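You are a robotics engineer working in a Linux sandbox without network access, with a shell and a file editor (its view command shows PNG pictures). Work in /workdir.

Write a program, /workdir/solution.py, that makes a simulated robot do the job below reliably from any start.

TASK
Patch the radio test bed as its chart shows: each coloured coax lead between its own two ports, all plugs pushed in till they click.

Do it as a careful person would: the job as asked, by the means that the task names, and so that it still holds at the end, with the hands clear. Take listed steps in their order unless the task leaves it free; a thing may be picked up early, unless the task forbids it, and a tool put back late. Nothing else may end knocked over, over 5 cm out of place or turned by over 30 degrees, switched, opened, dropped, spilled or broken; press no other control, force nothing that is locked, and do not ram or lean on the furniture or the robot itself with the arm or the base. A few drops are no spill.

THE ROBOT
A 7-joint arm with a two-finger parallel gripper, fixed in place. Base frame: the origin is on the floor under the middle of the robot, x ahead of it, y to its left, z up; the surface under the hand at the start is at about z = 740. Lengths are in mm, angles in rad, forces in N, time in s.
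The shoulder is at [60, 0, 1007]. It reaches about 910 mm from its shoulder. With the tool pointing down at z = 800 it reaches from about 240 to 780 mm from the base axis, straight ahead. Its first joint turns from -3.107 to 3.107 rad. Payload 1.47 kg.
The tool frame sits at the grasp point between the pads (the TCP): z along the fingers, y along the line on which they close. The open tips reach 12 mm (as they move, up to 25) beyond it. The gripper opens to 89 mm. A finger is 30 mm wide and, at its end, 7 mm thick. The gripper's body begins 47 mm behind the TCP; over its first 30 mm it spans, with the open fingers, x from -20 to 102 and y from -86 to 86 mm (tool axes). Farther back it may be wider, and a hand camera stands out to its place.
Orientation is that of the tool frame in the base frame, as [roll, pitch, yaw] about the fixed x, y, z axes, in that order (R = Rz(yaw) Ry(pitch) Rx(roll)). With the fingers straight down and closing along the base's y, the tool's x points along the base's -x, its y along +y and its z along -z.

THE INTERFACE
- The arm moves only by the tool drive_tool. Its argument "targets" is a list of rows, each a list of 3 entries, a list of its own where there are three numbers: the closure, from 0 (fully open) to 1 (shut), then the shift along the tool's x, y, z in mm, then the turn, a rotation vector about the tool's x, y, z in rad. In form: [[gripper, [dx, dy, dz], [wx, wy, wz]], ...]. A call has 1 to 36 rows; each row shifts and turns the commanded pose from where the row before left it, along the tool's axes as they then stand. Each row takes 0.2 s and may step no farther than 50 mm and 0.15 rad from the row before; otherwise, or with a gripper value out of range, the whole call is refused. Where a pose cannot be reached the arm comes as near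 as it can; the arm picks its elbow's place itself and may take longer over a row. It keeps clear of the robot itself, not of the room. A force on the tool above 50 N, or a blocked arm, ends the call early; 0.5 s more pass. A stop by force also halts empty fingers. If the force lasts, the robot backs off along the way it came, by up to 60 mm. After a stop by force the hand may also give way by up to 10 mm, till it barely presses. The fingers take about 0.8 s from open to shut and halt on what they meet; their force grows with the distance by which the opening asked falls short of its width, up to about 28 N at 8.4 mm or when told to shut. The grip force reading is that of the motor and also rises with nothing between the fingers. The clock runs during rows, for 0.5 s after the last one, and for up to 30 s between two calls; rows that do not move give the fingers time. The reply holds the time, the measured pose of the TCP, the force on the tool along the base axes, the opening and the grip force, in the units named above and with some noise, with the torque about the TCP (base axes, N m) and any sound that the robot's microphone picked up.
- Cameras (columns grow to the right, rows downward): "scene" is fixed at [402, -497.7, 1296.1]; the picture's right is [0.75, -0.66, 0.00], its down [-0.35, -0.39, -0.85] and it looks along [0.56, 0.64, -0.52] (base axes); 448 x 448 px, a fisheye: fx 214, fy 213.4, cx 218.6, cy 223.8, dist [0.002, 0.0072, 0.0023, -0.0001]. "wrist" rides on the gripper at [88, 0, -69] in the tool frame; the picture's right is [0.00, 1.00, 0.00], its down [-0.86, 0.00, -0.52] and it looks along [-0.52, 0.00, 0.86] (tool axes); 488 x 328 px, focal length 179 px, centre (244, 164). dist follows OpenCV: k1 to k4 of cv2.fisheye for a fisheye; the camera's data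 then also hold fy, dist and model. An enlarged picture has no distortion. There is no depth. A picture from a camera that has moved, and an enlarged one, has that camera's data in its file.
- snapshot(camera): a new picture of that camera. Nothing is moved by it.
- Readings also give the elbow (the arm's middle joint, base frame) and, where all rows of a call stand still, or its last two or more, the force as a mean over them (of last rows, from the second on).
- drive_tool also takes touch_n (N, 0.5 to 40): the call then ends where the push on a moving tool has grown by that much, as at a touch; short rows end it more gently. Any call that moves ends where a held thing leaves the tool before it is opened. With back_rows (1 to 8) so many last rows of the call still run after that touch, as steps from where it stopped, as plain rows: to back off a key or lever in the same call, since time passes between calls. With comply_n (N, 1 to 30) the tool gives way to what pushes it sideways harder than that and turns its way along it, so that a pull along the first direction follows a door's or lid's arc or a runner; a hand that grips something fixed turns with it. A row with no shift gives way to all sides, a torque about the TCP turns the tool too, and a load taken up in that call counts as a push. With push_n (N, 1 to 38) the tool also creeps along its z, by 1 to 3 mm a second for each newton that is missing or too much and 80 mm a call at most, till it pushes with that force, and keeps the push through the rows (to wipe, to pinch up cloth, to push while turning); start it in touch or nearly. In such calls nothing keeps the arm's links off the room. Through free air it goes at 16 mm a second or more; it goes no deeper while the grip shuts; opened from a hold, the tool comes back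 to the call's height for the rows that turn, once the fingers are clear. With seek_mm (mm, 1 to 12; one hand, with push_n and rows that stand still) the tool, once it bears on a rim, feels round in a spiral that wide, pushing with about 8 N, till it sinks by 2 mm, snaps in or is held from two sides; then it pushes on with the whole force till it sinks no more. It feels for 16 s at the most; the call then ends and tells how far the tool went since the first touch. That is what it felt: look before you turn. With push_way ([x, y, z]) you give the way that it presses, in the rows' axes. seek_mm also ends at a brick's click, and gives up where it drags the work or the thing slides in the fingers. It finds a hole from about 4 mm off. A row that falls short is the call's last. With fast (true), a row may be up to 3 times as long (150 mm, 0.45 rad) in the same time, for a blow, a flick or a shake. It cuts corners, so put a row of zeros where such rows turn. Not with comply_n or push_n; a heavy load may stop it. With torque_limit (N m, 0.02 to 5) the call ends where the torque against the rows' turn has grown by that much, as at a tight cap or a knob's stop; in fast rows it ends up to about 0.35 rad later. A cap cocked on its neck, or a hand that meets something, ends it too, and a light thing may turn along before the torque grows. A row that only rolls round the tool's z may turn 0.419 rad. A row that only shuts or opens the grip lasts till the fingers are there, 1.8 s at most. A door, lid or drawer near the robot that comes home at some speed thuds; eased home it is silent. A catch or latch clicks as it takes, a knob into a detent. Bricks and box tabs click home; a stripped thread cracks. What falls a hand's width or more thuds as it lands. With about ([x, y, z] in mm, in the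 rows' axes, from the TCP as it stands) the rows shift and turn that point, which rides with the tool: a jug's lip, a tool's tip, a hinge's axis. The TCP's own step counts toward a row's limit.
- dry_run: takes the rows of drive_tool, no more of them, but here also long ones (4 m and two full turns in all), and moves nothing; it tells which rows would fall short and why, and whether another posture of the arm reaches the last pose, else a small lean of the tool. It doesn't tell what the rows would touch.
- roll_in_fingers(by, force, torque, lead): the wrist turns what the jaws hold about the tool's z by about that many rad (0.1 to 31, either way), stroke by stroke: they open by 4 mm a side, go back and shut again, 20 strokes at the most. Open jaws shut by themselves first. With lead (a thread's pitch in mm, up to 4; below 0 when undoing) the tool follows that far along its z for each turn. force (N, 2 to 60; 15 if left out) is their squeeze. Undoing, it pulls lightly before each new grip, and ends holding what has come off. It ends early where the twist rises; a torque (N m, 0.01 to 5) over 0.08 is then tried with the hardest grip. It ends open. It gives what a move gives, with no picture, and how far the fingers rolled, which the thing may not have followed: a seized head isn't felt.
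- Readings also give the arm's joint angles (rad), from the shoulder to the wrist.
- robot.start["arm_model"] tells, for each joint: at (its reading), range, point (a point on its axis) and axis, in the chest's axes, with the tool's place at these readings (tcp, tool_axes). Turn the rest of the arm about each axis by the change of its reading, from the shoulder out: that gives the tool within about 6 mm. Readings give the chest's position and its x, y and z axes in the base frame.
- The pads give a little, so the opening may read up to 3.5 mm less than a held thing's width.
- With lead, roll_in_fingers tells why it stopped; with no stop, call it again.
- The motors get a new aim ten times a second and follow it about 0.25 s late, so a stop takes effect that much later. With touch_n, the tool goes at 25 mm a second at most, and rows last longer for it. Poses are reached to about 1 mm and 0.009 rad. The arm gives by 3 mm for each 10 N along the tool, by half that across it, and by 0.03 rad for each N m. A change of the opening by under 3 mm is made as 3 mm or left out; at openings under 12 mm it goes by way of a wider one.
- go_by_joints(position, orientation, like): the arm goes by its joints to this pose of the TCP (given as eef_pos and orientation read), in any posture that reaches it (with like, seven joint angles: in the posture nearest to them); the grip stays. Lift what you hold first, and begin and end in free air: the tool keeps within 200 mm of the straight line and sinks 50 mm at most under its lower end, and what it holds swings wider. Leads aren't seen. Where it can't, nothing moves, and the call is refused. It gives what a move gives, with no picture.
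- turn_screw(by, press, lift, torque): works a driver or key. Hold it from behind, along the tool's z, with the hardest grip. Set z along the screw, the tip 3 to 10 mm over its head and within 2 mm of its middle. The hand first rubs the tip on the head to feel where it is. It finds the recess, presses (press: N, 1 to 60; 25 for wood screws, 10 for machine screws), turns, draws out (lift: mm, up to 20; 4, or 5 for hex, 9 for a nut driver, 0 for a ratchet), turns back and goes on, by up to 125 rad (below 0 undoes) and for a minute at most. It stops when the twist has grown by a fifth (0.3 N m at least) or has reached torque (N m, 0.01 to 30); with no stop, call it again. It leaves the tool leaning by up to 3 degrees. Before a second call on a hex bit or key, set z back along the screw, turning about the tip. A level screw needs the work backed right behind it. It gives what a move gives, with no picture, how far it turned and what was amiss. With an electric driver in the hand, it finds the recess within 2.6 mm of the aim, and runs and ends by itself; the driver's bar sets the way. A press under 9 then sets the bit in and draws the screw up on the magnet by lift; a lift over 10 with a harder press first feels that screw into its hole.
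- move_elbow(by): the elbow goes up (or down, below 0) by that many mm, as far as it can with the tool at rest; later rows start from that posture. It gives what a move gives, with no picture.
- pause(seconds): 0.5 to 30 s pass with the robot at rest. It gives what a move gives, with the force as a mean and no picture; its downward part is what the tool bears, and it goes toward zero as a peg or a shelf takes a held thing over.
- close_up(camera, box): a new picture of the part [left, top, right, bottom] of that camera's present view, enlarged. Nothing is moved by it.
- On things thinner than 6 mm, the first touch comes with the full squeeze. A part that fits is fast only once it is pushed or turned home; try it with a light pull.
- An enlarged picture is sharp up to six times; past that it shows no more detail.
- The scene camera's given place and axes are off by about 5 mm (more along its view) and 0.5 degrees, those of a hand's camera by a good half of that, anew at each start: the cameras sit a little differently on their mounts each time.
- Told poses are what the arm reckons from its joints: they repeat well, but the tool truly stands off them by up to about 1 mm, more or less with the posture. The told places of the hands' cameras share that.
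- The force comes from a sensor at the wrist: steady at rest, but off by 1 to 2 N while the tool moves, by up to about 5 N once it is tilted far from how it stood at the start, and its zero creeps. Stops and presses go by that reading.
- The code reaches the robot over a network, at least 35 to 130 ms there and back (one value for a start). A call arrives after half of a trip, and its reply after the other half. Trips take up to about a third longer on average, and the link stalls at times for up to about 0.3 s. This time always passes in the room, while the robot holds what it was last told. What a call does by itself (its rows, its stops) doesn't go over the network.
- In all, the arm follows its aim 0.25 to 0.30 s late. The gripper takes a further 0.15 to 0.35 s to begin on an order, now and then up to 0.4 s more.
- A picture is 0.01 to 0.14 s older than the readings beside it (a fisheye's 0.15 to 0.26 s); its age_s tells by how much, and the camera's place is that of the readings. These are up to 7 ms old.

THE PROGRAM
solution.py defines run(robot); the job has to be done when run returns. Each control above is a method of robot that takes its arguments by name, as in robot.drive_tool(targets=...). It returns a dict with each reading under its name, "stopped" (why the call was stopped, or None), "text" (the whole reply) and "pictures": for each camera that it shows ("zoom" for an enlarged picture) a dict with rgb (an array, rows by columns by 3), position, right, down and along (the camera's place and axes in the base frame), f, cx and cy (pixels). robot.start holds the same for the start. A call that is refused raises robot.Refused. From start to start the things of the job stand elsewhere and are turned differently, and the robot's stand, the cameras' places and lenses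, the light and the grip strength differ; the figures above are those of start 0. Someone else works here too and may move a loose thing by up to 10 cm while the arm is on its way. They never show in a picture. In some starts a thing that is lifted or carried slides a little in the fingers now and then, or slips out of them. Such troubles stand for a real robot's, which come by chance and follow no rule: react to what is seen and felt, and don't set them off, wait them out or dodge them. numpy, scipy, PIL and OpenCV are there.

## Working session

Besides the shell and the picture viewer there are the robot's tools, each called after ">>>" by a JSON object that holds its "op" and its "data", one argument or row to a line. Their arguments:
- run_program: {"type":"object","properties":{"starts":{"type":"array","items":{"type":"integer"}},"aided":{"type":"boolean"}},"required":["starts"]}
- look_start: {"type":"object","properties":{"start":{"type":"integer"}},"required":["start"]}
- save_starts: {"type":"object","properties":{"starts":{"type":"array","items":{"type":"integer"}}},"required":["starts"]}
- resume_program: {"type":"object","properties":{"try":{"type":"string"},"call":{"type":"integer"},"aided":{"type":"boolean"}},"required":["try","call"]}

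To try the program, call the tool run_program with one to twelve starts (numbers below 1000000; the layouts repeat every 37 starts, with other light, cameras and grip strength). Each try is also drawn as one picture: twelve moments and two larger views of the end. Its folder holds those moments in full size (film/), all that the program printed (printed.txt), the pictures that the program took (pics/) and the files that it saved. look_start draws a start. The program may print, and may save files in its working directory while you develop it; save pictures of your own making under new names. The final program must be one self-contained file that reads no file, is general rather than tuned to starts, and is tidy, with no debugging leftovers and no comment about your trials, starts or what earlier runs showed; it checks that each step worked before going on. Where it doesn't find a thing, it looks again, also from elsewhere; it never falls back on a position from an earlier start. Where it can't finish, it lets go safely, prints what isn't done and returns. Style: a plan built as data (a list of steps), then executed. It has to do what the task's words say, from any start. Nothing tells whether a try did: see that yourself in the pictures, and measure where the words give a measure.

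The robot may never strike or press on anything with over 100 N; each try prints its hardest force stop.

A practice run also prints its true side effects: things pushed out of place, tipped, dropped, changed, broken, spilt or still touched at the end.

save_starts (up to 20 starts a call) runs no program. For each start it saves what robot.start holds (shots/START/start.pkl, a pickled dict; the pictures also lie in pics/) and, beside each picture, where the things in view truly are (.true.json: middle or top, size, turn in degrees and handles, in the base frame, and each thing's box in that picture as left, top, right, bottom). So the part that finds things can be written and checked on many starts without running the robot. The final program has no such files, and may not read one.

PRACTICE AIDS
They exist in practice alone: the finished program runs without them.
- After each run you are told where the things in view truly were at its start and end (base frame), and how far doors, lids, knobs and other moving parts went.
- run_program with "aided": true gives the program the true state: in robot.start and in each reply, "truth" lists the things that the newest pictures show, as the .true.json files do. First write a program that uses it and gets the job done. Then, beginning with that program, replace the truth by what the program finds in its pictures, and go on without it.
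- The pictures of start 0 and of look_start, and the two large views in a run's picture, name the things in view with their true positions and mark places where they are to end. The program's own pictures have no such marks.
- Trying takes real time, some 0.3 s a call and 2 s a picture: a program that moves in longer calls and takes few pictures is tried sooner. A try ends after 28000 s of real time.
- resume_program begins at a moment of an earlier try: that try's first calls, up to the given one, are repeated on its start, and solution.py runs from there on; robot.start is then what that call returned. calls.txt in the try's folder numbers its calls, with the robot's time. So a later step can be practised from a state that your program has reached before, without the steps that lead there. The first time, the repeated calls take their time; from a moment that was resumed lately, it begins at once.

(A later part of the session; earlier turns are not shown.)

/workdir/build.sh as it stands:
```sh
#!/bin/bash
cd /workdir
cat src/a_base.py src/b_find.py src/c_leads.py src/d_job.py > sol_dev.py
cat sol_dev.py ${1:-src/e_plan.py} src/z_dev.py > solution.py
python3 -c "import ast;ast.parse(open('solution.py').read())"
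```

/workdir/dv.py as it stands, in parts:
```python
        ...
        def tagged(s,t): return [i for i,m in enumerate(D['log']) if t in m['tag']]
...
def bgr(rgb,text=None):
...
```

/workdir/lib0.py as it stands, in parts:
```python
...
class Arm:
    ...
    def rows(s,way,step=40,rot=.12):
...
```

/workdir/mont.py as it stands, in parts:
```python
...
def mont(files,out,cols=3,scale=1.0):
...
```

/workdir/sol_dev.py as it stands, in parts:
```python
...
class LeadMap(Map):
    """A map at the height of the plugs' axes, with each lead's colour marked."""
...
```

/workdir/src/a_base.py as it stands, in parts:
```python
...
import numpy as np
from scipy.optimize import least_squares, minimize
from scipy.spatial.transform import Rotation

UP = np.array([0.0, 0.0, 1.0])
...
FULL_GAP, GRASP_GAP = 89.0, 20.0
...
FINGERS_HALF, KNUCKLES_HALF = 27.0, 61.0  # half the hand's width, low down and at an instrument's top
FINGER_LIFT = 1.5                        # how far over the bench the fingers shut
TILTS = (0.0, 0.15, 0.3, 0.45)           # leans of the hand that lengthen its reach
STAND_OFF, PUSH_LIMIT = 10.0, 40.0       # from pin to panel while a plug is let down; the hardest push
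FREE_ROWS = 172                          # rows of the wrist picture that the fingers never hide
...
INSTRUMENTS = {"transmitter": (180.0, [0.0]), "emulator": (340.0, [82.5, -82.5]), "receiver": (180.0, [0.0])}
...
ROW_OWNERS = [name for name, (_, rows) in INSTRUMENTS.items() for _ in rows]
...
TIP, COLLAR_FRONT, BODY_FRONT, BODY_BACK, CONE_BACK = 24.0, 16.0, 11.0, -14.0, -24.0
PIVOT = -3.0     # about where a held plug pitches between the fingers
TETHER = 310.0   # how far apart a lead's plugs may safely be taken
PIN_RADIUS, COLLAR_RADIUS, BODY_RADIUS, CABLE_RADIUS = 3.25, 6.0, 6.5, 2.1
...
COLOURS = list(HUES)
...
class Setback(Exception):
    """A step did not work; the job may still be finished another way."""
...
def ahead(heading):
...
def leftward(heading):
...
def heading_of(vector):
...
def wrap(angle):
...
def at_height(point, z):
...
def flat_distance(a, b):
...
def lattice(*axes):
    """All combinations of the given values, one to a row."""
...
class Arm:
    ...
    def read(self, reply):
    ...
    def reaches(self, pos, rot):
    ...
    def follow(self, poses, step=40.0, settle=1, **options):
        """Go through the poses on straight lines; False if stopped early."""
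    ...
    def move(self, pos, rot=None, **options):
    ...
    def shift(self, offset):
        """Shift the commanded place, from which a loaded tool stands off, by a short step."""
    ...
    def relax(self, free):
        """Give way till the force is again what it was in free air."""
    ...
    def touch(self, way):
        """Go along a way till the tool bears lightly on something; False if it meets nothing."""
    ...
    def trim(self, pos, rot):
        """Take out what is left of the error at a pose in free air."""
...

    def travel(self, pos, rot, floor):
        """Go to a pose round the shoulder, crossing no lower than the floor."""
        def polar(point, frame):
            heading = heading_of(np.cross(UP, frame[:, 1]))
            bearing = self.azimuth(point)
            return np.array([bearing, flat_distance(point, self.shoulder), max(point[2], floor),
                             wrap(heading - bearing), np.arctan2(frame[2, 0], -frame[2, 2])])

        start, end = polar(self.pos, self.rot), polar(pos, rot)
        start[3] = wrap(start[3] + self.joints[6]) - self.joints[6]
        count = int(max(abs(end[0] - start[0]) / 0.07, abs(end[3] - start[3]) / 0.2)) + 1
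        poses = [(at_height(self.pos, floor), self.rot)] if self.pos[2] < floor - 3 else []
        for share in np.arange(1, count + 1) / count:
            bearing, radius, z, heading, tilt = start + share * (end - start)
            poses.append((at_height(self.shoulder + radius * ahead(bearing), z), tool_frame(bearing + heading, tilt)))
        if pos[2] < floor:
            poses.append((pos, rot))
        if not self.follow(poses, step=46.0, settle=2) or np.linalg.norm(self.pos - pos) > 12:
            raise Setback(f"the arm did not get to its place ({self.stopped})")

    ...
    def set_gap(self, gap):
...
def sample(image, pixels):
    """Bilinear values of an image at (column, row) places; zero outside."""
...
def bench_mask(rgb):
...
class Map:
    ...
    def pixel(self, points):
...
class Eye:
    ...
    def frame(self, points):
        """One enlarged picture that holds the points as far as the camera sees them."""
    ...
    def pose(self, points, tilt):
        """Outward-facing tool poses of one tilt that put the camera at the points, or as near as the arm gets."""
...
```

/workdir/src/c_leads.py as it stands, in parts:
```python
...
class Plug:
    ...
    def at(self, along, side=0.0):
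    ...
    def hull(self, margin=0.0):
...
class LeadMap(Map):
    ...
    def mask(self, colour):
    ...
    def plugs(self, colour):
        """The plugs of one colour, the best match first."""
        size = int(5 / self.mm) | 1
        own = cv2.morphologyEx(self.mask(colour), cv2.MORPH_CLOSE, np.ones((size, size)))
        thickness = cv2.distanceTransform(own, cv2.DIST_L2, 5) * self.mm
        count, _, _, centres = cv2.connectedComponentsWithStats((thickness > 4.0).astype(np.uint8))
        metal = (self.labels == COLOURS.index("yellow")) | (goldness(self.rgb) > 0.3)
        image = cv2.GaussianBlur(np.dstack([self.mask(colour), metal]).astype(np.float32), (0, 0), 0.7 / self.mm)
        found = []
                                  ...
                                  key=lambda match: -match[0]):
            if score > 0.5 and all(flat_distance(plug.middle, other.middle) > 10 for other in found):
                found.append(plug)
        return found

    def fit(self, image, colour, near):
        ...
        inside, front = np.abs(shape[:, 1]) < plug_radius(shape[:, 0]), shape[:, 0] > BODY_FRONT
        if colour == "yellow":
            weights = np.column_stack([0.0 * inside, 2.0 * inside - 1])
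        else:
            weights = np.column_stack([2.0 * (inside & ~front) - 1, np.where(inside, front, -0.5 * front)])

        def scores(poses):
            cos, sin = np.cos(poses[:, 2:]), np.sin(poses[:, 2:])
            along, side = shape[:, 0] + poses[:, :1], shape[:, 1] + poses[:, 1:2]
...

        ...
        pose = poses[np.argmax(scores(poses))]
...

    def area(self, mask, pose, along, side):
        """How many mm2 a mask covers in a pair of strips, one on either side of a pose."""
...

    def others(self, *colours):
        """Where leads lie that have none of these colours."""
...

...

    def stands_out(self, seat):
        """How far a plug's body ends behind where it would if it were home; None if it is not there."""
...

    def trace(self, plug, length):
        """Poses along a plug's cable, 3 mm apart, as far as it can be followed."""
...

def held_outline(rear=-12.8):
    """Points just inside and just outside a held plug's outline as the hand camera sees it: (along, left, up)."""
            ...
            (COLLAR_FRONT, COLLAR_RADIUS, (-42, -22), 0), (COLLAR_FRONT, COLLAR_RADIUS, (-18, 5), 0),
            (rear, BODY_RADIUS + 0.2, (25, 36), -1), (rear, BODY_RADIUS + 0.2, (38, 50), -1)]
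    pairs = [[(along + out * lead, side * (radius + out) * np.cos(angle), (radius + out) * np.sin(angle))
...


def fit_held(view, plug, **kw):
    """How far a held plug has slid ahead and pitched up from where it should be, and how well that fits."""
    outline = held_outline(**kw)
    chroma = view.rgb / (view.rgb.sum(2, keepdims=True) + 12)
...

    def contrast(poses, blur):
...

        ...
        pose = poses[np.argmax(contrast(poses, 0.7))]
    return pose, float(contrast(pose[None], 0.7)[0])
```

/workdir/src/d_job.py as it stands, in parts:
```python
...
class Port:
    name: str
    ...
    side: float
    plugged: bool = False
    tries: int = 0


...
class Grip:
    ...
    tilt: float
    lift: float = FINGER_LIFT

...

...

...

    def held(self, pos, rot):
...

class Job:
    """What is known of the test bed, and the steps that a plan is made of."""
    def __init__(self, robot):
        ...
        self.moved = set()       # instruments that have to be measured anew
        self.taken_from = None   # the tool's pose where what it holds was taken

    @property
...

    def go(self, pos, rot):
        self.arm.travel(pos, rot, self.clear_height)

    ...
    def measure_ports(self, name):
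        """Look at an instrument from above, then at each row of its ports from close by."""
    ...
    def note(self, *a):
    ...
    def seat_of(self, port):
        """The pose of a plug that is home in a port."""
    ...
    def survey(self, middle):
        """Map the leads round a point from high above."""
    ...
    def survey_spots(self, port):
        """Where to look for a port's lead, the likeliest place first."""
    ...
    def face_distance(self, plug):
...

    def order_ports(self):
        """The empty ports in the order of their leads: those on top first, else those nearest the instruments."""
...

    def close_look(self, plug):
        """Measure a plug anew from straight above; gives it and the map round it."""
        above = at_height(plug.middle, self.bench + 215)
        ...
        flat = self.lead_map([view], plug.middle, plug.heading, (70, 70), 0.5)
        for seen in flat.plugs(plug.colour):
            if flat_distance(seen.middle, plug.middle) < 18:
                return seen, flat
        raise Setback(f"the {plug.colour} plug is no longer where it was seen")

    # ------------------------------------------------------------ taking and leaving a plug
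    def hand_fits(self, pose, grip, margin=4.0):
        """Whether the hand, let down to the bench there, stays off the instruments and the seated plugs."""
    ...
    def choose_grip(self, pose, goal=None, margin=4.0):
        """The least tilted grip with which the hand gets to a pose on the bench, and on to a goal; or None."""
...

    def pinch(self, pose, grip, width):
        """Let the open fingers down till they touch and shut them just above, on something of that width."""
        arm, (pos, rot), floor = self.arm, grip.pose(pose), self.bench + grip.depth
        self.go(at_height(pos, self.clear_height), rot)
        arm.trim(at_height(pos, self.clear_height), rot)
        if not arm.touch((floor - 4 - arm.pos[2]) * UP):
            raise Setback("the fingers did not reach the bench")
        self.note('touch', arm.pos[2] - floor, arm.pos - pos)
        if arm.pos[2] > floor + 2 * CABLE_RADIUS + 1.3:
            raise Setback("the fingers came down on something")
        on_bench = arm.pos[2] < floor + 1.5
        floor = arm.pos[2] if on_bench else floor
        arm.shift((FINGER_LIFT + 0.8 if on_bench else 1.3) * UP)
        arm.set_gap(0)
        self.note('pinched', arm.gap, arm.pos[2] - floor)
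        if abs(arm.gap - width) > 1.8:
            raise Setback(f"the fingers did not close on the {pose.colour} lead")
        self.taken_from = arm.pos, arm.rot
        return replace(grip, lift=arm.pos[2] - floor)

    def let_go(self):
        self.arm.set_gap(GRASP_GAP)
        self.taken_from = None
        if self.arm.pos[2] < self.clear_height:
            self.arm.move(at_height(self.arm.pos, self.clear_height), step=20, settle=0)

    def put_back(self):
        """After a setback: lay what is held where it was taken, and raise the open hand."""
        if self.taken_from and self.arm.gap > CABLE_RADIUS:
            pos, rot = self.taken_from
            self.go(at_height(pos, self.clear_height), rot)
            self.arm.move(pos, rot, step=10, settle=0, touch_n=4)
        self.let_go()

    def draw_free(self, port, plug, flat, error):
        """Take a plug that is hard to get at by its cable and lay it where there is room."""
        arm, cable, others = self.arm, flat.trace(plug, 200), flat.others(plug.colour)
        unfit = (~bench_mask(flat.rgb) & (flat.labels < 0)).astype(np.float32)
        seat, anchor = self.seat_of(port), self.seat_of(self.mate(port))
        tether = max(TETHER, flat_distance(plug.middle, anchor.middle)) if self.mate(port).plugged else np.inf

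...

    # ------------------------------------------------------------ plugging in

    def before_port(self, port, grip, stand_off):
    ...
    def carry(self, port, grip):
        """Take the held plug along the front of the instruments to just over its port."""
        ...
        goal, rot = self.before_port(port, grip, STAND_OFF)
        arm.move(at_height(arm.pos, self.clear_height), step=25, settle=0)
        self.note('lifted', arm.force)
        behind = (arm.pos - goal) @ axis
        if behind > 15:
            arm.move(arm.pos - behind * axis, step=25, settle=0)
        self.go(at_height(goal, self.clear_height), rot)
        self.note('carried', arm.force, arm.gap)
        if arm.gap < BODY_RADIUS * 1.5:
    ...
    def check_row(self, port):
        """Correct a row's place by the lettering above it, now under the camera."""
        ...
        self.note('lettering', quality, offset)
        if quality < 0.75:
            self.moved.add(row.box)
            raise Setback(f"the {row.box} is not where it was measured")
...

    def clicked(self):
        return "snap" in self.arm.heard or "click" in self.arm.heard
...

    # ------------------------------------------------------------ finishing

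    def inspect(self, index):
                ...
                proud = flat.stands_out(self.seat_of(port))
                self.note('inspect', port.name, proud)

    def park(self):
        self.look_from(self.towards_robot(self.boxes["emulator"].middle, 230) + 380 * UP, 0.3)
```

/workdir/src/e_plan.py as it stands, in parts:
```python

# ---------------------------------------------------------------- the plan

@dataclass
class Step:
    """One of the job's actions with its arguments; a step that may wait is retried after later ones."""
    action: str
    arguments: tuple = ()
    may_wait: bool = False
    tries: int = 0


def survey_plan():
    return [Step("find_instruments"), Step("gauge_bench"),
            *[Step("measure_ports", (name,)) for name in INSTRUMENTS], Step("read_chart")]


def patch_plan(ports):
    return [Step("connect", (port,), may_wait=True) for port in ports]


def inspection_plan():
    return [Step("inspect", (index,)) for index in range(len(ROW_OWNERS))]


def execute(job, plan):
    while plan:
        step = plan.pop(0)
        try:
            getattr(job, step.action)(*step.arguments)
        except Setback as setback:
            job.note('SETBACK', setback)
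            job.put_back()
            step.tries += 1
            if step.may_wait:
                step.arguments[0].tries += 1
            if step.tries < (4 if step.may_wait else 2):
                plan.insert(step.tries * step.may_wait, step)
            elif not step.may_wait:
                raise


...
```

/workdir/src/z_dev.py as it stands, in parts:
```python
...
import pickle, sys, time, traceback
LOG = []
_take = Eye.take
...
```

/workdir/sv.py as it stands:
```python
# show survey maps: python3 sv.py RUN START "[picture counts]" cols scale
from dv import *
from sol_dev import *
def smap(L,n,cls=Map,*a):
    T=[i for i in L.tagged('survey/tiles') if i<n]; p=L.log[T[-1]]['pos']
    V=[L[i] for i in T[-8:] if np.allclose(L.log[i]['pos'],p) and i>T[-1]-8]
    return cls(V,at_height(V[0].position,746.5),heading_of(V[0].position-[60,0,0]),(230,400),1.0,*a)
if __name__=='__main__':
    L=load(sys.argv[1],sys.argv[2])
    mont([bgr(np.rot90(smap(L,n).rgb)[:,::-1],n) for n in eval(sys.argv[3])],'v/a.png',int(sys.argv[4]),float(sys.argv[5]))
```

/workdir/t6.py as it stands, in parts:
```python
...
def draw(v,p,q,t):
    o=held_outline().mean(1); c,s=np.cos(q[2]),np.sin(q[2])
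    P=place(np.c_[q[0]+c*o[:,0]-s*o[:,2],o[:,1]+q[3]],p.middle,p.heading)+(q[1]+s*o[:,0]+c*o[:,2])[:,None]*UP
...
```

```bash
cd /workdir && cp -r src src_v1 && python3 - <<'E'
import re
s=open('src/c_leads.py').read()
a=s.index('    def others(self'); b=s.index('    def stands_out')
s=s[:a]+'''    def opened(self, mask, width):
        """A mask without what is narrower than a width."""
        size = max(2, round(width / self.mm))
        return cv2.morphologyEx(mask.astype(np.uint8), cv2.MORPH_OPEN, np.ones((size, size)))

    def distance(self, mask):
        return cv2.distanceTransform((mask == 0).astype(np.uint8), cv2.DIST_L2, 5) * self.mm

    def others(self, *colours):
        """Where leads lie that have none of these colours."""
        return self.opened((self.labels >= 0) & ~np.isin(self.labels, [COLOURS.index(colour) for colour in colours]), 1.5)

    def room(self, colour):
        """How far each place is from other leads and, less a margin, from what is not bench."""
        off_bench = self.opened(~bench_mask(self.rgb) & (self.labels < 0), 8)
        return np.minimum(self.distance(self.others(colour)), self.distance(off_bench) - 14)

    def crowded(self, pose):
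        """Whether a lead lies where the fingers come down and close."""
        return self.area(self.others(pose.colour), pose, (-23, 10), (8, 19)) > 10

    def blocked(self, plug):
        """Whether a lead lies over a plug, or another plug where the fingers would come down."""
        others = self.others(plug.colour)
        over = (self.area(others, plug, (CONE_BACK - 6, BODY_FRONT - 3), (0, 5)) +
                self.area(self.others(plug.colour, "yellow", "orange"), plug, (BODY_FRONT, TIP), (0, 5)))
        return over > 14 or self.area(self.distance(others == 0) > 3.6, plug, (-26, 14), (7, 22)) > 3

    def lying_over(self, plug):
        """The colours of the leads that hide a part of a plug's own."""
        line = [plug.at(along) for along in np.arange(BODY_FRONT - 3, CONE_BACK, -3)]
        line += [pose.at(along) for pose in self.trace(plug, 250) for along in (1.5, 0)]
        found = set()
        for colour in set(COLOURS) - {plug.colour}:
            _, parts, stats, _ = cv2.connectedComponentsWithStats(self.mask(colour))
            large = (stats[:, cv2.CC_STAT_AREA] * self.mm ** 2 > 170)[parts] & (parts > 0)
            if (sample(large, self.pixel(line)) > 0.9).any():
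                found.add(colour)
        return found

'''+s[b:]
a=s.index('def held_outline')
s=s[:a]+'''def dragged(plug, hold, goal, length):
    """Where a plug ends up when its cable, held that far behind it, is moved to a goal."""
    if length < 60:
        offset = [(plug.middle - hold.middle) @ axis for axis in (ahead(hold.heading), leftward(hold.heading))]
        return replace(plug, middle=goal.at(*offset), heading=plug.heading + goal.heading - hold.heading)
    if flat_distance(plug.middle, goal.middle) < length:
        return plug
    heading = heading_of(plug.middle - goal.middle)
    return replace(plug, middle=goal.middle + length * ahead(heading), heading=heading)


def poses_round(pose):
    """Poses to which a lead may be moved from this one, the least upsetting first."""
    moves = lattice([30, 50, 75, 100, 130, 165], np.arange(-3, 3.1, 0.5), [-0.5, 0, 0.5])
    moves = moves[np.argsort(moves[:, 0] * (1 + 0.3 * np.abs(moves[:, 1])) + 40 * np.abs(moves[:, 2]))]
    return [replace(pose, middle=pose.middle - length * ahead(pose.heading + way), heading=pose.heading + turn)
            for length, way, turn in moves]


'''+s[a:]
s=s.replace("def held_outline(rear=-12.8):","def held_outline():").replace("(rear, BODY_RADIUS + 0.2, (25, 36), -1), (rear, BODY_RADIUS + 0.2, (38, 50), -1)]","(BODY_BACK + 1.2, BODY_RADIUS + 0.2, (25, 36), -1), (BODY_BACK + 1.2, BODY_RADIUS + 0.2, (38, 50), -1)]")
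s=s.replace("def fit_held(view, plug, **kw):","def fit_held(view, plug):").replace("held_outline(**kw)","held_outline()")
s=s.replace("    return pose, float(contrast(pose[None], 0.7)[0])","    return pose[0], pose[1], float(contrast(pose[None], 0.7)[0])")
open('src/c_leads.py','w').write(s)

s=open('src/a_base.py').read()
s=s.replace("STAND_OFF, PUSH_LIMIT = 10.0, 40.0       # from pin to panel while a plug is let down; the hardest push",
"""STAND_OFF = 10.0                         # from pin to panel while a plug is let down
PUSH_LIMIT = 26.0                        # a harder push would slide an instrument
PROBES = [(0, 0), (0, -2), (0, 2), (0, -3.8), (0, 3.8), (2, -1), (-2, -1)]  # where to try for a hole: (left, up)""")
s=s.replace("FINGER_LIFT = 1.5                        # how far over the bench the fingers shut",
"PLUG_LIFT, CABLE_LIFT, HIGH_LIFT = 1.5, 0.6, 4.8  # how far over the bench the fingers shut; high clears a cable")
s=s.replace("def travel(self, pos, rot, floor):","def travel(self, pos, rot, floor, **options):").replace("step=46.0, settle=2)","step=46.0, settle=2, **options)")
s=s.replace("from scipy.optimize import least_squares, minimize\n","")
open('src/a_base.py','w').write(s)

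s=open('src/d_job.py').read()
s=s.replace("    plugged: bool = False\n    tries: int = 0\n","    plugged: bool = False\n").replace("lift: float = FINGER_LIFT","lift: float = PLUG_LIFT")
s=s.replace("""        self.taken_from = None   # the tool's pose where what it holds was taken
""","""        self.rest = None         # the tool's pose at which what it holds can be laid down
        self.attempt = 0         # how often the present step has failed
""")
s=s.replace("""    def go(self, pos, rot):
        self.arm.travel(pos, rot, self.clear_height)""","""    def go(self, pos, rot, **options):
        self.arm.travel(pos, rot, self.clear_height, **options)""")
a=s.index('    def order_ports'); b=s.index('    def close_look')
s=s[:a]+'''    def empty_ports(self, colour=None):
        return [port for port in self.ports if not port.plugged and colour in (None, port.colour)]

    def order_leads(self):
        """The colours that are still to be plugged in: leads on top first, else those nearest the instruments."""
        empty = self.empty_ports()
        spots = {frozenset([port.row, self.mate(port).row]): self.survey_spots(port)[0] for port in empty}
        maps = [self.survey(spot) for spot in spots.values()]
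        distance, covers, order = {}, {}, []
        for colour in dict.fromkeys(port.colour for port in empty):
            seen = [(plug, flat) for flat in maps for plug in flat.plugs(colour)[:2]]
            distance[colour] = min([self.face_distance(plug) for plug, _ in seen] + [400.0])
            covers[colour] = {other for plug, flat in seen for other in flat.lying_over(plug)}
        self.note('covers', {k: v for k, v in covers.items() if v})
        while distance:
            order.append(min(distance, key=lambda colour: (len(covers[colour] & distance.keys()), distance[colour])))
            del distance[order[-1]]
        self.note('order', order)
        return order

    def find_plugs(self, ports):
        """The loose plugs of one lead, each with the map that shows it."""
        found = []
        for spot in self.survey_spots(ports[0]):
            flat = self.survey(spot)
            found += [(plug, flat) for plug in flat.plugs(ports[0].colour)
                      if all(flat_distance(plug.middle, other.middle) > 18 for other, _ in found)]
            if len(found) >= len(ports):
                break
        return found[:len(ports)] or [self.follow_cable(ports[0])]

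    def follow_cable(self, port):
        """Where a lead whose loose plug is not to be seen ends, followed from its other end; and the map."""
        if self.mate(port).plugged:
            flat, seat = self.survey(self.survey_spots(port)[0]), self.seat_of(self.mate(port))
            camera = self.eye.outlook().position
            seen = camera + (seat.middle - camera) * (flat.middle[2] - camera[2]) / (seat.middle[2] - camera[2])
            for end in flat.trace(replace(seat, middle=seen), TETHER)[20:][-1:]:
                return Plug(port.colour, end.at(CONE_BACK), float(wrap(end.heading + np.pi))), flat
        raise Setback(f"no loose {port.colour} plug was found")

    def choose_end(self, colour):
        """The port to fill next, its plug and the map. Of two ends, the one that the other would drag goes first."""
        ports = self.empty_ports(colour)
        found = self.find_plugs(ports)
        pairings = [list(zip(order, found)) for order in (ports, ports[::-1])]
        pairs = min(pairings, key=lambda pairs: sum(flat_distance(self.seat_of(port).middle, plug.middle) ** 2
                                                    for port, (plug, _) in pairs))
        pairs.sort(key=lambda pair: -flat_distance(self.seat_of(self.mate(pair[0])).middle, pair[1][0].middle))
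        port, (plug, flat) = pairs[self.attempt // 2 % len(pairs)]
        return port, plug, flat

'''+s[b:]
s=s.replace('''from straight above; gives it and the map round it."""''','''from straight above; gives it, or None, and the map round it."""''')
s=s.replace('''        for seen in flat.plugs(plug.colour):
            if flat_distance(seen.middle, plug.middle) < 18:
                return seen, flat
        raise Setback(f"the {plug.colour} plug is no longer where it was seen")
''','''        return next((seen for seen in flat.plugs(plug.colour) if flat_distance(seen.middle, plug.middle) < 18), None), flat
''')
a=s.index('    def pinch(self'); b=s.index('    # ------------------------------------------------------------ plugging in')
s=s[:a]+'''    def pinch(self, pose, grip, width):
        """Let the open fingers down till they touch and shut them just above, on something of that width."""
        arm, (pos, rot), floor = self.arm, grip.pose(pose), self.bench + grip.depth
        self.go(at_height(pos, self.clear_height), rot)
        arm.trim(at_height(pos, self.clear_height), rot)
        if not arm.touch((floor - 4 - arm.pos[2]) * UP):
            raise Setback("the fingers did not reach the bench")
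        self.note('touch', arm.pos[2] - floor, arm.pos - pos)
        if arm.pos[2] > floor + 2 * CABLE_RADIUS + 0.9:
            raise Setback("the fingers came down on something")
        floor = arm.pos[2] if arm.pos[2] < floor + 1.5 else floor
        arm.shift((max(floor + grip.lift - arm.pos[2], 0.4) + 0.8) * UP)
        arm.set_gap(0)
        self.note('pinched', arm.gap, arm.pos[2] - floor)
        if abs(arm.gap - width) > 1.8:
            raise Setback(f"the fingers did not close on the {pose.colour} lead")
        self.rest = arm.pos, arm.rot
        return replace(grip, lift=arm.pos[2] - floor)

    def let_go(self):
        self.arm.set_gap(GRASP_GAP)
        self.rest = None
        if self.arm.pos[2] < self.clear_height:
            self.arm.move(at_height(self.arm.pos, self.clear_height), step=20, settle=0)

    def put_back(self):
        """After a setback: lay down what is held, and raise the open hand."""
        arm = self.arm
        if self.rest and arm.gap > CABLE_RADIUS:
            pos, rot = self.rest
            try:
                self.go(at_height(pos, self.clear_height), rot, touch_n=SNAG)
            except Setback:
                pos, rot = at_height(arm.pos, pos[2]), arm.rot
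            arm.move(pos, rot, step=10, settle=0, touch_n=4)
        self.let_go()

    def within_tether(self, port, start, goal, length=0.0):
        """Whether a lead held that far behind its loose plug can be moved without pulling at its seated one."""
        mate = self.mate(port)
        before, after = (flat_distance(pose.middle, self.seat_of(mate).middle) for pose in (start, goal))
        return not mate.plugged or after <= max(TETHER - length, before)

    def has_room(self, port, spot, flat, room):
        """Whether a plug at a spot would lie on bare bench, where the hand can take it to its port."""
        return (sample(room, flat.pixel([spot.at(along) for along in (-45, -25, -5, 15)])).min() > 24
                and all(self.choose_grip(replace(spot, middle=spot.at(along)), self.seat_of(port), 12.0) for along in (0, 15)))

    def draw_free(self, port, plug, flat, error):
        """Take a plug that is hard to get at by its cable and draw it to where there is room."""
        arm, cable, room = self.arm, flat.trace(plug, 270), flat.room(plug.colour)
        for index in range(4, len(cable) - 6, 3):
            before, after, length = cable[index - 4], cable[index + 6], 3 * (index + 1) - CONE_BACK
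            hold = replace(cable[index], heading=heading_of(before.middle - after.middle))
            if abs(wrap(before.heading - after.heading)) > 0.8 or not self.choose_grip(hold, margin=6.0) \\
                    or sample(room, flat.pixel([hold.at(along) for along in (-18, -6, 6)])).min() < 19:
                continue
            for goal in poses_round(hold):
                spot = dragged(plug, hold, goal, length)
                if flat_distance(spot.middle, plug.middle) < 25 + 15 * self.attempt or sample(room, flat.pixel(goal.middle)) < 5 \\
                        or not self.within_tether(port, hold, goal, length) or not self.has_room(port, spot, flat, room):
                    continue
                grip = self.choose_grip(hold, goal, 6.0)
                if grip and self.hand_fits(goal, grip, 6.0):
                    self.note('draw', length, hold.middle, goal.middle, spot.middle, grip)
                    grip = self.pinch(replace(hold, middle=hold.middle + error), replace(grip, lift=CABLE_LIFT), 2 * CABLE_RADIUS)
                    pos, rot = grip.pose(replace(goal, middle=goal.middle + error))
                    if arm.follow([(arm.pos + 13 * UP, arm.rot), (pos + 13 * UP, rot)], step=5, settle=0, touch_n=5):
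                        arm.move(pos + 2 * UP, rot, step=5, settle=0, touch_n=3)
                    self.let_go()
                    return True
        return False

    def take_plug(self, colour):
        """Find and grasp a loose plug of a colour, first drawing it free if need be; gives its port and the grip."""
        for draws in range(4):
            port, rough, wide = self.choose_end(colour)
            plug, flat = self.close_look(rough)
            if plug is None and not self.attempt:
                raise Setback(f"the {colour} plug is no longer where it was seen")
            grip = plug and self.choose_grip(plug, self.seat_of(port))
            awkward = not grip or flat.blocked(plug) or (self.attempt > 1 and not draws and flat.crowded(plug))
            self.note(port.name, colour, (plug or rough).middle, (plug or rough).heading, grip, 'awkward' * awkward, 'crowded' * flat.crowded(plug or rough))
            if not awkward:
                break
            if draws == 3 or not self.draw_free(port, rough, wide, (plug or rough).middle - rough.middle):
                if not grip or not self.attempt:
                    raise Setback(f"the {colour} plug cannot be taken where it lies")
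                break
        room = wide.room(colour)
        spots = (spot for spot in poses_round(plug) if self.within_tether(port, plug, spot) and self.has_room(port, spot, wide, room)
                 and self.arm.reaches(*grip.pose(spot)) and self.hand_fits(spot, grip, 12.0))
        spot = next(spots, plug)
        grip = self.pinch(plug, replace(grip, lift=HIGH_LIFT) if flat.crowded(plug) or FORCE_HIGH else grip, 2 * BODY_RADIUS)
        self.rest = grip.pose(spot)
        return port, grip

'''+s[b:]
s=s.replace('''        arm.move(at_height(arm.pos, self.clear_height), step=25, settle=0)
        self.note('lifted', arm.force)
        behind = (arm.pos - goal) @ axis
        if behind > 15:
            arm.move(arm.pos - behind * axis, step=25, settle=0)
        self.go(at_height(goal, self.clear_height), rot)
''','''        raised = at_height(arm.pos, self.clear_height)
        way = [(raised, arm.rot), (raised - max((raised - goal) @ axis, 0) * axis, arm.rot)]
        if not arm.follow(way, step=25, settle=0, touch_n=SNAG):
            raise Setback(f"the {port.colour} lead snagged or slipped as it was lifted")
        self.note('lifted', arm.force)
        self.go(at_height(goal, self.clear_height), rot, touch_n=SNAG)
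''')
s=s.replace("        if quality < 0.75:\n","        if quality < 0.75 or np.linalg.norm(offset) > 3.5:\n")
a=s.index('    def clicked(self'); b=s.index('    # ------------------------------------------------------------ finishing')
s=s[:a]+'''    def check_hold(self, port, grip):
        """See that the plug still sits straight between the fingers; gives how much too high its pin is."""
        plug = grip.held(self.arm.pos, self.arm.rot)
        view, outlook = self.eye.frame(plug.hull(6)), self.eye.outlook()
        slide, pitch, quality = fit_held(replace(view, position=outlook.position, axes=outlook.axes), plug)
        self.note('held', slide, np.degrees(pitch), quality)
        if quality < 0.55 - 0.1 * self.attempt or abs(slide) > 3.5 + 0.5 * self.attempt or abs(pitch) > 0.12 + 0.04 * self.attempt:
            raise Setback(f"the {port.colour} plug has shifted between the fingers")
        return (TIP - PIVOT) * np.sin(pitch)

    def push_home(self, axis, home):
        """Push the held plug on in short steps, easing off side loads; True if it clicks before it sticks."""
        arm = self.arm
        free, load, push, start = arm.force, np.zeros(3), 0.0, arm.pos
        for _ in range(16):
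            before = arm.pos
            arm.shift(np.clip((PUSH_LIMIT - push) / 2.4, 1.0, 2.6) * axis + np.clip(0.28 * (load + push * axis), -1.4, 1.4))
            load = arm.force - free
            push, clicked = -load @ axis, "snap" in arm.heard or "click" in arm.heard
            self.note('push', (arm.pos - start) @ axis, push, load @ np.cross(UP, axis), load[2], arm.heard)
            stuck = push > PUSH_LIMIT - 1 or (push > 12 and (arm.pos - before) @ axis < 0.2)
            if clicked or stuck or arm.stopped or (arm.pos - home) @ axis > 6:
                break
        arm.relax(free)
        return clicked

    def insert(self, port, grip):
        """Let the held plug down in front of its port and push it in, trying round the hole if it meets the rim."""
        arm, heading = self.arm, self.rows[port.row].heading
        self.check_row(port)
        rise, axis = self.check_hold(port, grip), ahead(heading)
        if not arm.move(*self.before_port(port, grip, STAND_OFF), step=10, settle=0, touch_n=6):
            raise Setback(f"the plug met something on its way down to {port.name}")
        (start, rot), (home, _) = self.before_port(port, grip, 3.0), grip.pose(self.seat_of(port))
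        for side, height in PROBES:
            arm.move(start + side * leftward(heading) + (height - rise) * UP, rot, settle=2)
            port.plugged = self.push_home(axis, home)
            self.note('depth', (arm.pos - home) @ axis, arm.force)
            if port.plugged:
                return
            gave_way = (arm.pos - home) @ axis > 2
            arm.move(arm.pos - ((arm.pos - start) @ axis + 3) * axis, step=3)
            if gave_way:
                break
        self.moved.add(self.rows[port.row].box)
        raise Setback(f"the {port.colour} plug did not click into {port.name}")

    def connect(self, colour):
        """Plug in the loose ends of a lead."""
        while self.empty_ports(colour):
            for name in sorted(self.moved):
                self.measure_ports(name)
            port, grip = self.take_plug(colour)
            self.carry(port, grip)
            self.insert(port, grip)
            self.let_go()

'''+s[b:]
s=s.replace('''                self.note('inspect', port.name, proud)
''','''                self.note('inspect', port.name, proud)
                port.plugged = port.plugged and proud is not None and proud < 3.5
''')
open('src/d_job.py','w').write(s)
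s=open('src/a_base.py').read()
s=s.replace("PUSH_LIMIT = 26.0 ","SNAG = 12.0                              # the pull at which a carried lead counts as caught\nPUSH_LIMIT = 26.0 ")
open('src/a_base.py','w').write(s)
open('src/e_plan.py','w').write('''

# ---------------------------------------------------------------- the plan

@dataclass
class Step:
    """One of the job's actions with its arguments. A step that may wait is tried again after later ones."""
    action: str
    arguments: tuple = ()
    may_wait: bool = False
    tries: int = 3
    failures: int = 0


def survey_plan():
    return [Step("find_instruments"), Step("gauge_bench"),
            *[Step("measure_ports", (name,)) for name in INSTRUMENTS], Step("read_chart")]


def patch_plan(colours):
    return [Step("connect", (colour,), may_wait=True, tries=6) for colour in colours]


def inspection_plan():
    return [Step("inspect", (index,)) for index in range(len(ROW_OWNERS))]


def execute(job, plan):
    while plan:
        step = plan.pop(0)
        job.attempt = step.failures
        try:
            getattr(job, step.action)(*step.arguments)
        except Setback as setback:
            job.note('SETBACK', setback)
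            job.put_back()
            step.failures += 1
            if step.failures < step.tries:
                plan.insert(step.failures // 3 if step.may_wait else 0, step)
            elif not step.may_wait:
                raise


def run(robot):
    job = Job(robot)
    execute(job, survey_plan())
    for _ in range(2):
        execute(job, patch_plan(job.order_leads()))
        execute(job, inspection_plan())
        if not job.empty_ports():
            break
    job.park()
    print([p.name for p in job.ports if not p.plugged])
''')
s=open('src/z_dev.py').read()
if 'FORCE_HIGH' not in s: s=s.replace("LOG = []","FORCE_HIGH = False\nLOG = []")
open('src/z_dev.py','w').write(s)
E
./build.sh && cat > /tmp/a.py <<'E'
import sys; sys.path.insert(0,'/workdir')
from sv import *
import time
for s,ns in ((8,[25,33]),(21,[26,34]),(3,[25,33]),(5,[25,33])):
    L=load(15,s)
    T=L.tagged('order_ports'); print(s,len(T),end=' ')
    T=[i for i in L.tagged('survey/tiles') if i<36]
    for n in ns:
        f=smap(L,n,LeadMap)
        print({c:[f.lying_over(p) for p in f.plugs(c)[:2]] for c in COLOURS if any(f.lying_over(p) for p in f.plugs(c)[:2])},end=' ')
    print()
t=time.time(); r=f.room('red'); print(time.time()-t)
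mont([bgr(f.rgb),bgr(np.dstack([np.clip(r,0,48)*5,(r>24)*255,(r>24)*255]))],'v/a.png',2,.8)
E
python3 /tmp/a.py
```

```text
8 12 {'yellow': [{'red'}, {'red'}]} {} 
21 12 {'green': [{'yellow'}]} {'orange': [{'green'}, {'green'}], 'yellow': [set(), {'orange'}]} 
3 12 {} {'yellow': [set(), {'orange'}], 'purple': [{'green'}, {'green'}]} 
5 12 {} {} 
0.008632659912109375
```

View /workdir/v/a.png

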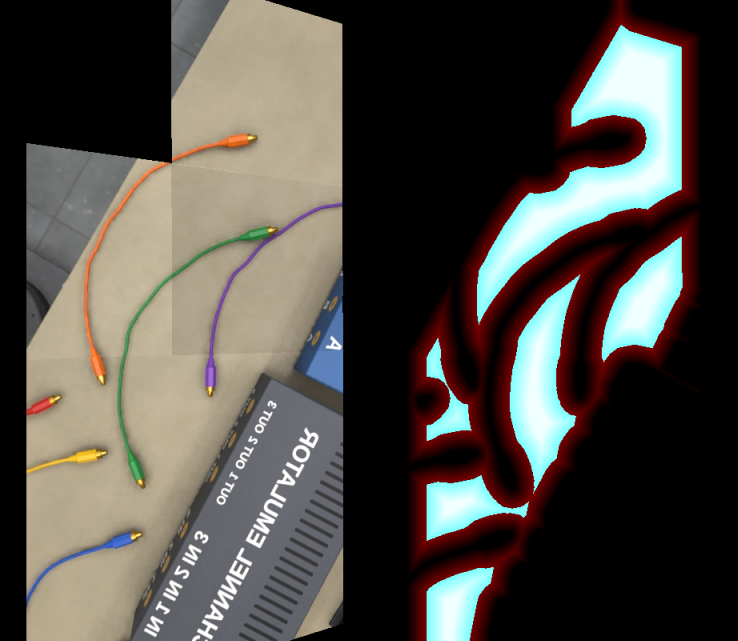

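```bash
cd /workdir && cat > /tmp/a.py <<'E'
import sys; sys.path.insert(0,'/workdir')
from sv import *
import sol_dev
fit=LeadMap.fit; SC={}
def f2(self,*a):
    r=fit(self,*a); SC[id(r[1])]=r[0]; return r
LeadMap.fit=f2
ims=[]; allsc={c:[] for c in COLOURS}
for s in (1,3,4,5,8,21):
    L=load(15,s); T=L.tagged('survey/tiles'); ends=[i+1 for i in T if i+1 not in T or not np.allclose(L.log[i]['pos'],L.log[i+1]['pos'])]
    for n in ends[:2]:
        f=smap(L,n,LeadMap)
        for c in COLOURS:
            for p in f.plugs(c):
                allsc[c].append(round(float(SC[id(p)]),2))
                if SC[id(p)]<0.68:
                    x,y=f.pixel(p.middle).astype(int); im=np.pad(f.rgb,((40,40),(40,40),(0,0)))[y:y+80,x:x+80]
                    ims.append(bgr(cv2.resize(im,None,fx=2,fy=2),'%d %s %.2f'%(s,c[:3],SC[id(p)])))
for c in COLOURS: print(c,sorted(allsc[c]))
mont(ims,'v/a.png',8,1)
E
python3 /tmp/a.py
```

```text
red [0.73, 0.77, 0.78, 0.78, 0.78, 0.8, 0.8, 0.81, 0.81, 0.82, 0.82, 0.82, 0.82, 0.83, 0.83, 0.83, 0.83]
orange [0.74, 0.75, 0.75, 0.75, 0.77, 0.77, 0.78, 0.78, 0.78, 0.78, 0.78, 0.79, 0.79, 0.79, 0.79, 0.8, 0.8, 0.8]
yellow [0.58, 0.59, 0.59, 0.61, 0.66, 0.72, 0.72, 0.72, 0.73, 0.73, 0.74, 0.74, 0.74, 0.76, 0.76, 0.76, 0.77, 0.77, 0.78, 0.78, 0.78, 0.83]
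green [0.6, 0.75, 0.75, 0.77, 0.78, 0.79, 0.8, 0.8, 0.81, 0.81, 0.82, 0.82, 0.82, 0.82, 0.83, 0.84]
blue [0.58, 0.66, 0.78, 0.78, 0.79, 0.79, 0.79, 0.79, 0.8, 0.8, 0.81, 0.81, 0.81, 0.81, 0.81, 0.82, 0.82, 0.82]
purple [0.6, 0.69, 0.7, 0.77, 0.77, 0.78, 0.78, 0.78, 0.8, 0.8, 0.8, 0.81, 0.81, 0.81, 0.82, 0.83]
```

View /workdir/v/a.png

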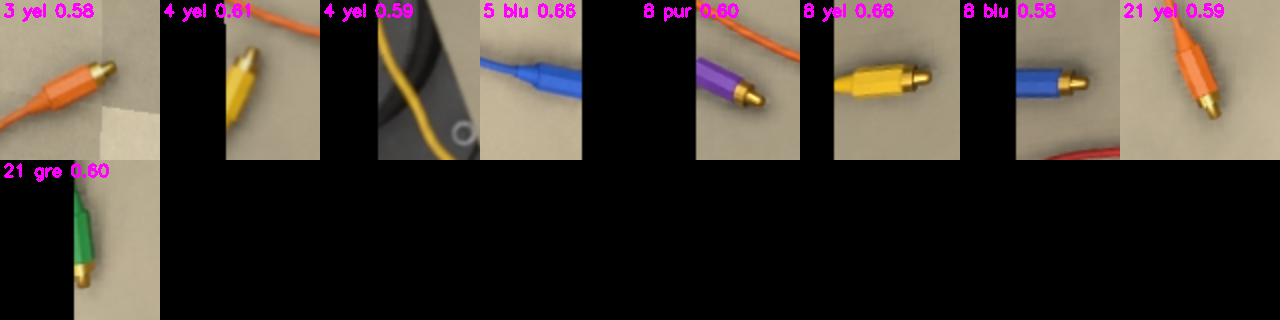

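```bash
cd /workdir && python3 - <<'E'
s=open('src/c_leads.py').read()
s=s.replace('''        if colour == "yellow":
            weights = np.column_stack([0.0 * inside, 2.0 * inside - 1])
        else:
            weights = np.column_stack([2.0 * (inside & ~front) - 1, np.where(inside, front, -0.5 * front)])
''','''        weights = np.column_stack([2.0 * (inside & ~front) - 1, np.where(inside, front, -0.5 * front)])
        if colour == "yellow":
            weights[front] = np.column_stack([0.0 * inside, 2.0 * inside - 1])[front]
''')
s=s.replace('''            if score > 0.5 and all(flat_distance(plug.middle, other.middle) > 10 for other in found):
''','''            solid = self.area(self.mask(colour), plug, (-12, 8), (0, 5)) > 130
            if score > 0.5 and solid and all(flat_distance(plug.middle, other.middle) > 10 for other in found):
''')
open('src/c_leads.py','w').write(s)
E
./build.sh; python3 /tmp/a.py | grep yellow; sed 's/^FORCE_HIGH = False/FORCE_HIGH = True/' -i solution.py
```

```text
yellow [0.58, 0.59, 0.68, 0.72, 0.75, 0.76, 0.76, 0.77, 0.77, 0.78, 0.78, 0.78, 0.78, 0.79, 0.8, 0.8, 0.81, 0.81, 0.84]
```

>>> {"op": "run_program", "data": {
  "starts": [8,21,5]
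}}

```text
start 8: the program ran to its end; ended at 703 s after 508 calls; force stops 0; side effects: none; picture: runs/016_start8/film.png
truly, at the start (base frame, mm): red coax lead middle [404.0, 127.0, 745.0]; red coax plug middle [484.0, 284.0, 746.0], turned -54.0 degrees; red coax plug middle [454.0, -39.0, 746.0], turned -131.0 degrees; yellow coax lead middle [400.0, 223.0, 743.0]; yellow coax plug middle [472.0, 386.0, 746.0], turned -51.0 degrees; yellow coax plug middle [453.0, 54.0, 746.0], turned -136.0 degrees; blue coax lead middle [313.0, 149.0, 743.0]; blue coax plug middle [374.0, 315.0, 746.0], turned -49.0 degrees; blue coax plug middle [376.0, -17.0, 746.0], turned -131.0 degrees; green coax lead middle [448.0, -367.0, 743.0]; green coax plug middle [499.0, -197.0, 746.0], turned -45.0 degrees; green coax plug middle [520.0, -529.0, 746.0], turned -127.0 degrees; orange coax lead middle [266.0, -234.0, 743.0]; orange coax plug middle [377.0, -94.0, 746.0], turned -65.0 degrees; orange coax plug middle [272.0, -411.0, 746.0], turned -148.0 degrees; purple coax lead middle [246.0, -288.0, 744.0]
truly, at the end (base frame, mm): red coax lead middle [450.0, 116.0, 765.0]; red coax plug middle [519.0, 248.0, 780.0], turned -93.0 degrees; red coax plug middle [532.0, -16.0, 780.0], turned -89.0 degrees; yellow coax lead middle [428.0, 115.0, 762.0]; yellow coax plug middle [514.0, 204.0, 780.0], turned -95.0 degrees; yellow coax plug middle [530.0, 28.0, 780.0], turned -87.0 degrees; blue coax lead middle [435.0, 47.0, 765.0]; blue coax plug middle [510.0, 159.0, 779.0], turned -95.0 degrees; blue coax plug middle [533.0, -61.0, 780.0], turned -88.0 degrees; green coax lead middle [428.0, -256.0, 761.0]; green coax plug middle [535.0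, -137.0, 779.0], turned -86.0 degrees; green coax plug middle [480.0, -385.0, 779.0], turned -91.0 degrees; orange coax lead middle [429.0, -301.0, 772.0]; orange coax plug middle [538.0, -181.0, 780.0], turned -87.0 degrees; orange coax plug middle [481.0, -430.0, 780.0], turned -90.0 degrees; purple coax lead middle [412.0, -272.0, 760.0]
[]

start 21: the program ran to its end; ended at 778 s after 643 calls; force stops 0; side effects: none; picture: runs/016_start21/film.png
truly, at the start (base frame, mm): red coax lead middle [279.0, 564.0, 743.0]; red coax plug middle [258.0, 740.0, 746.0], turned -22.0 degrees; red coax plug middle [411.0, 445.0, 746.0], turned -104.0 degrees; yellow coax lead middle [229.0, 309.0, 743.0]; yellow coax plug middle [147.0, 470.0, 746.0], turned 0.0 degrees; yellow coax plug middle [390.0, 219.0, 747.0], turned -98.0 degrees; blue coax lead middle [261.0, 438.0, 743.0]; blue coax plug middle [187.0, 599.0, 746.0], turned -4.0 degrees; blue coax plug middle [422.0, 364.0, 746.0], turned -86.0 degrees; green coax lead middle [468.0, 149.0, 745.0]; green coax plug middle [348.0, 281.0, 747.0], turned 12.0 degrees; green coax plug middle [646.0, 115.0, 746.0], turned -77.0 degrees; orange coax lead middle [544.0, 84.0, 743.0]; orange coax plug middle [470.0, 245.0, 746.0], turned -4.0 degrees; orange coax plug middle [705.0, 11.0, 746.0], turned -86.0 degrees; purple coax lead middle [725.0, 155.0, 743.0]
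truly, at the end (base frame, mm): red coax lead middle [336.0, 469.0, 763.0]; red coax plug middle [289.0, 604.0, 779.0], turned -43.0 degrees; red coax plug middle [490.0, 455.0, 779.0], turned -45.0 degrees; yellow coax lead middle [327.0, 455.0, 763.0]; yellow coax plug middle [320.0, 572.0, 780.0], turned -45.0 degrees; yellow coax plug middle [459.0, 486.0, 780.0], turned -43.0 degrees; blue coax lead middle [379.0, 415.0, 760.0]; blue coax plug middle [353.0, 541.0, 780.0], turned -45.0 degrees; blue coax plug middle [524.0, 424.0, 779.0], turned -44.0 degrees; green coax lead middle [595.0, 221.0, 767.0]; green coax plug middle [578.0, 372.0, 780.0], turned -43.0 degrees; green coax plug middle [739.0, 176.0, 780.0], turned -55.0 degrees; orange coax lead middle [624.0, 187.0, 770.0]; orange coax plug middle [611.0, 342.0, 780.0], turned -44.0 degrees; orange coax plug middle [765.0, 140.0, 780.0], turned -55.0 degrees; purple coax lead middle [599.0, 199.0, 759.0]
[]

start 5: the program ran to its end; ended at 898 s after 689 calls; force stops 0; side effects: none; picture: runs/016_start5/film.png
truly, at the start (base frame, mm): red coax lead middle [177.0, 293.0, 743.0]; red coax plug middle [298.0, 170.0, 746.0], turned -101.0 degrees; yellow coax lead middle [164.0, 304.0, 745.0]; yellow coax plug middle [336.0, 246.0, 746.0], turned -86.0 degrees; blue coax lead middle [212.0, 454.0, 743.0]; blue coax plug middle [352.0, 358.0, 746.0], turned -94.0 degrees; green coax lead middle [455.0, 114.0, 743.0]; green coax plug middle [390.0, 278.0, 746.0], turned -7.0 degrees; green coax plug middle [613.0, 32.0, 746.0], turned -89.0 degrees; orange coax lead middle [454.0, -17.0, 743.0]; orange coax plug middle [376.0, 142.0, 746.0], turned -2.0 degrees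; orange coax plug middle [618.0, -86.0, 746.0], turned -84.0 degrees; purple coax lead middle [632.0, 64.0, 743.0]; purple coax plug middle [508.0, 190.0, 746.0], turned 16.0 degrees; purple coax plug middle [809.0, 49.0, 746.0], turned -66.0 degrees; receiver middle [729.0, 192.0, 774.0], turned -49.0 degrees
truly, at the end (base frame, mm): red coax lead middle [245.0, 423.0, 766.0]; red coax plug middle [219.0, 574.0, 781.0], turned -48.0 degrees; red coax plug middle [388.0, 374.0, 779.0], turned -51.0 degrees; yellow coax lead middle [250.0, 485.0, 780.0]; yellow coax plug middle [247.0, 538.0, 778.0], turned -47.0 degrees; yellow coax plug middle [357.0, 407.0, 780.0], turned -51.0 degrees; blue coax lead middle [289.0, 360.0, 761.0]; blue coax plug middle [275.0, 504.0, 780.0], turned -51.0 degrees; blue coax plug middle [419.0, 340.0, 779.0], turned -48.0 degrees; green coax lead middle [504.0, 147.0, 768.0]; green coax plug middle [471.0, 285.0, 779.0], turned -45.0 degrees; green coax plug middle [656.0, 128.0, 780.0], turned -49.0 degrees; orange coax lead middle [534.0, 115.0, 770.0]; orange coax plug middle [501.0, 252.0, 780.0], turned -46.0 degrees; orange coax plug middle [686.0, 95.0, 780.0], turned -49.0 degrees; purple coax lead middle [511.0, 119.0, 760.0]
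['transmitter A', 'transmitter B']
```

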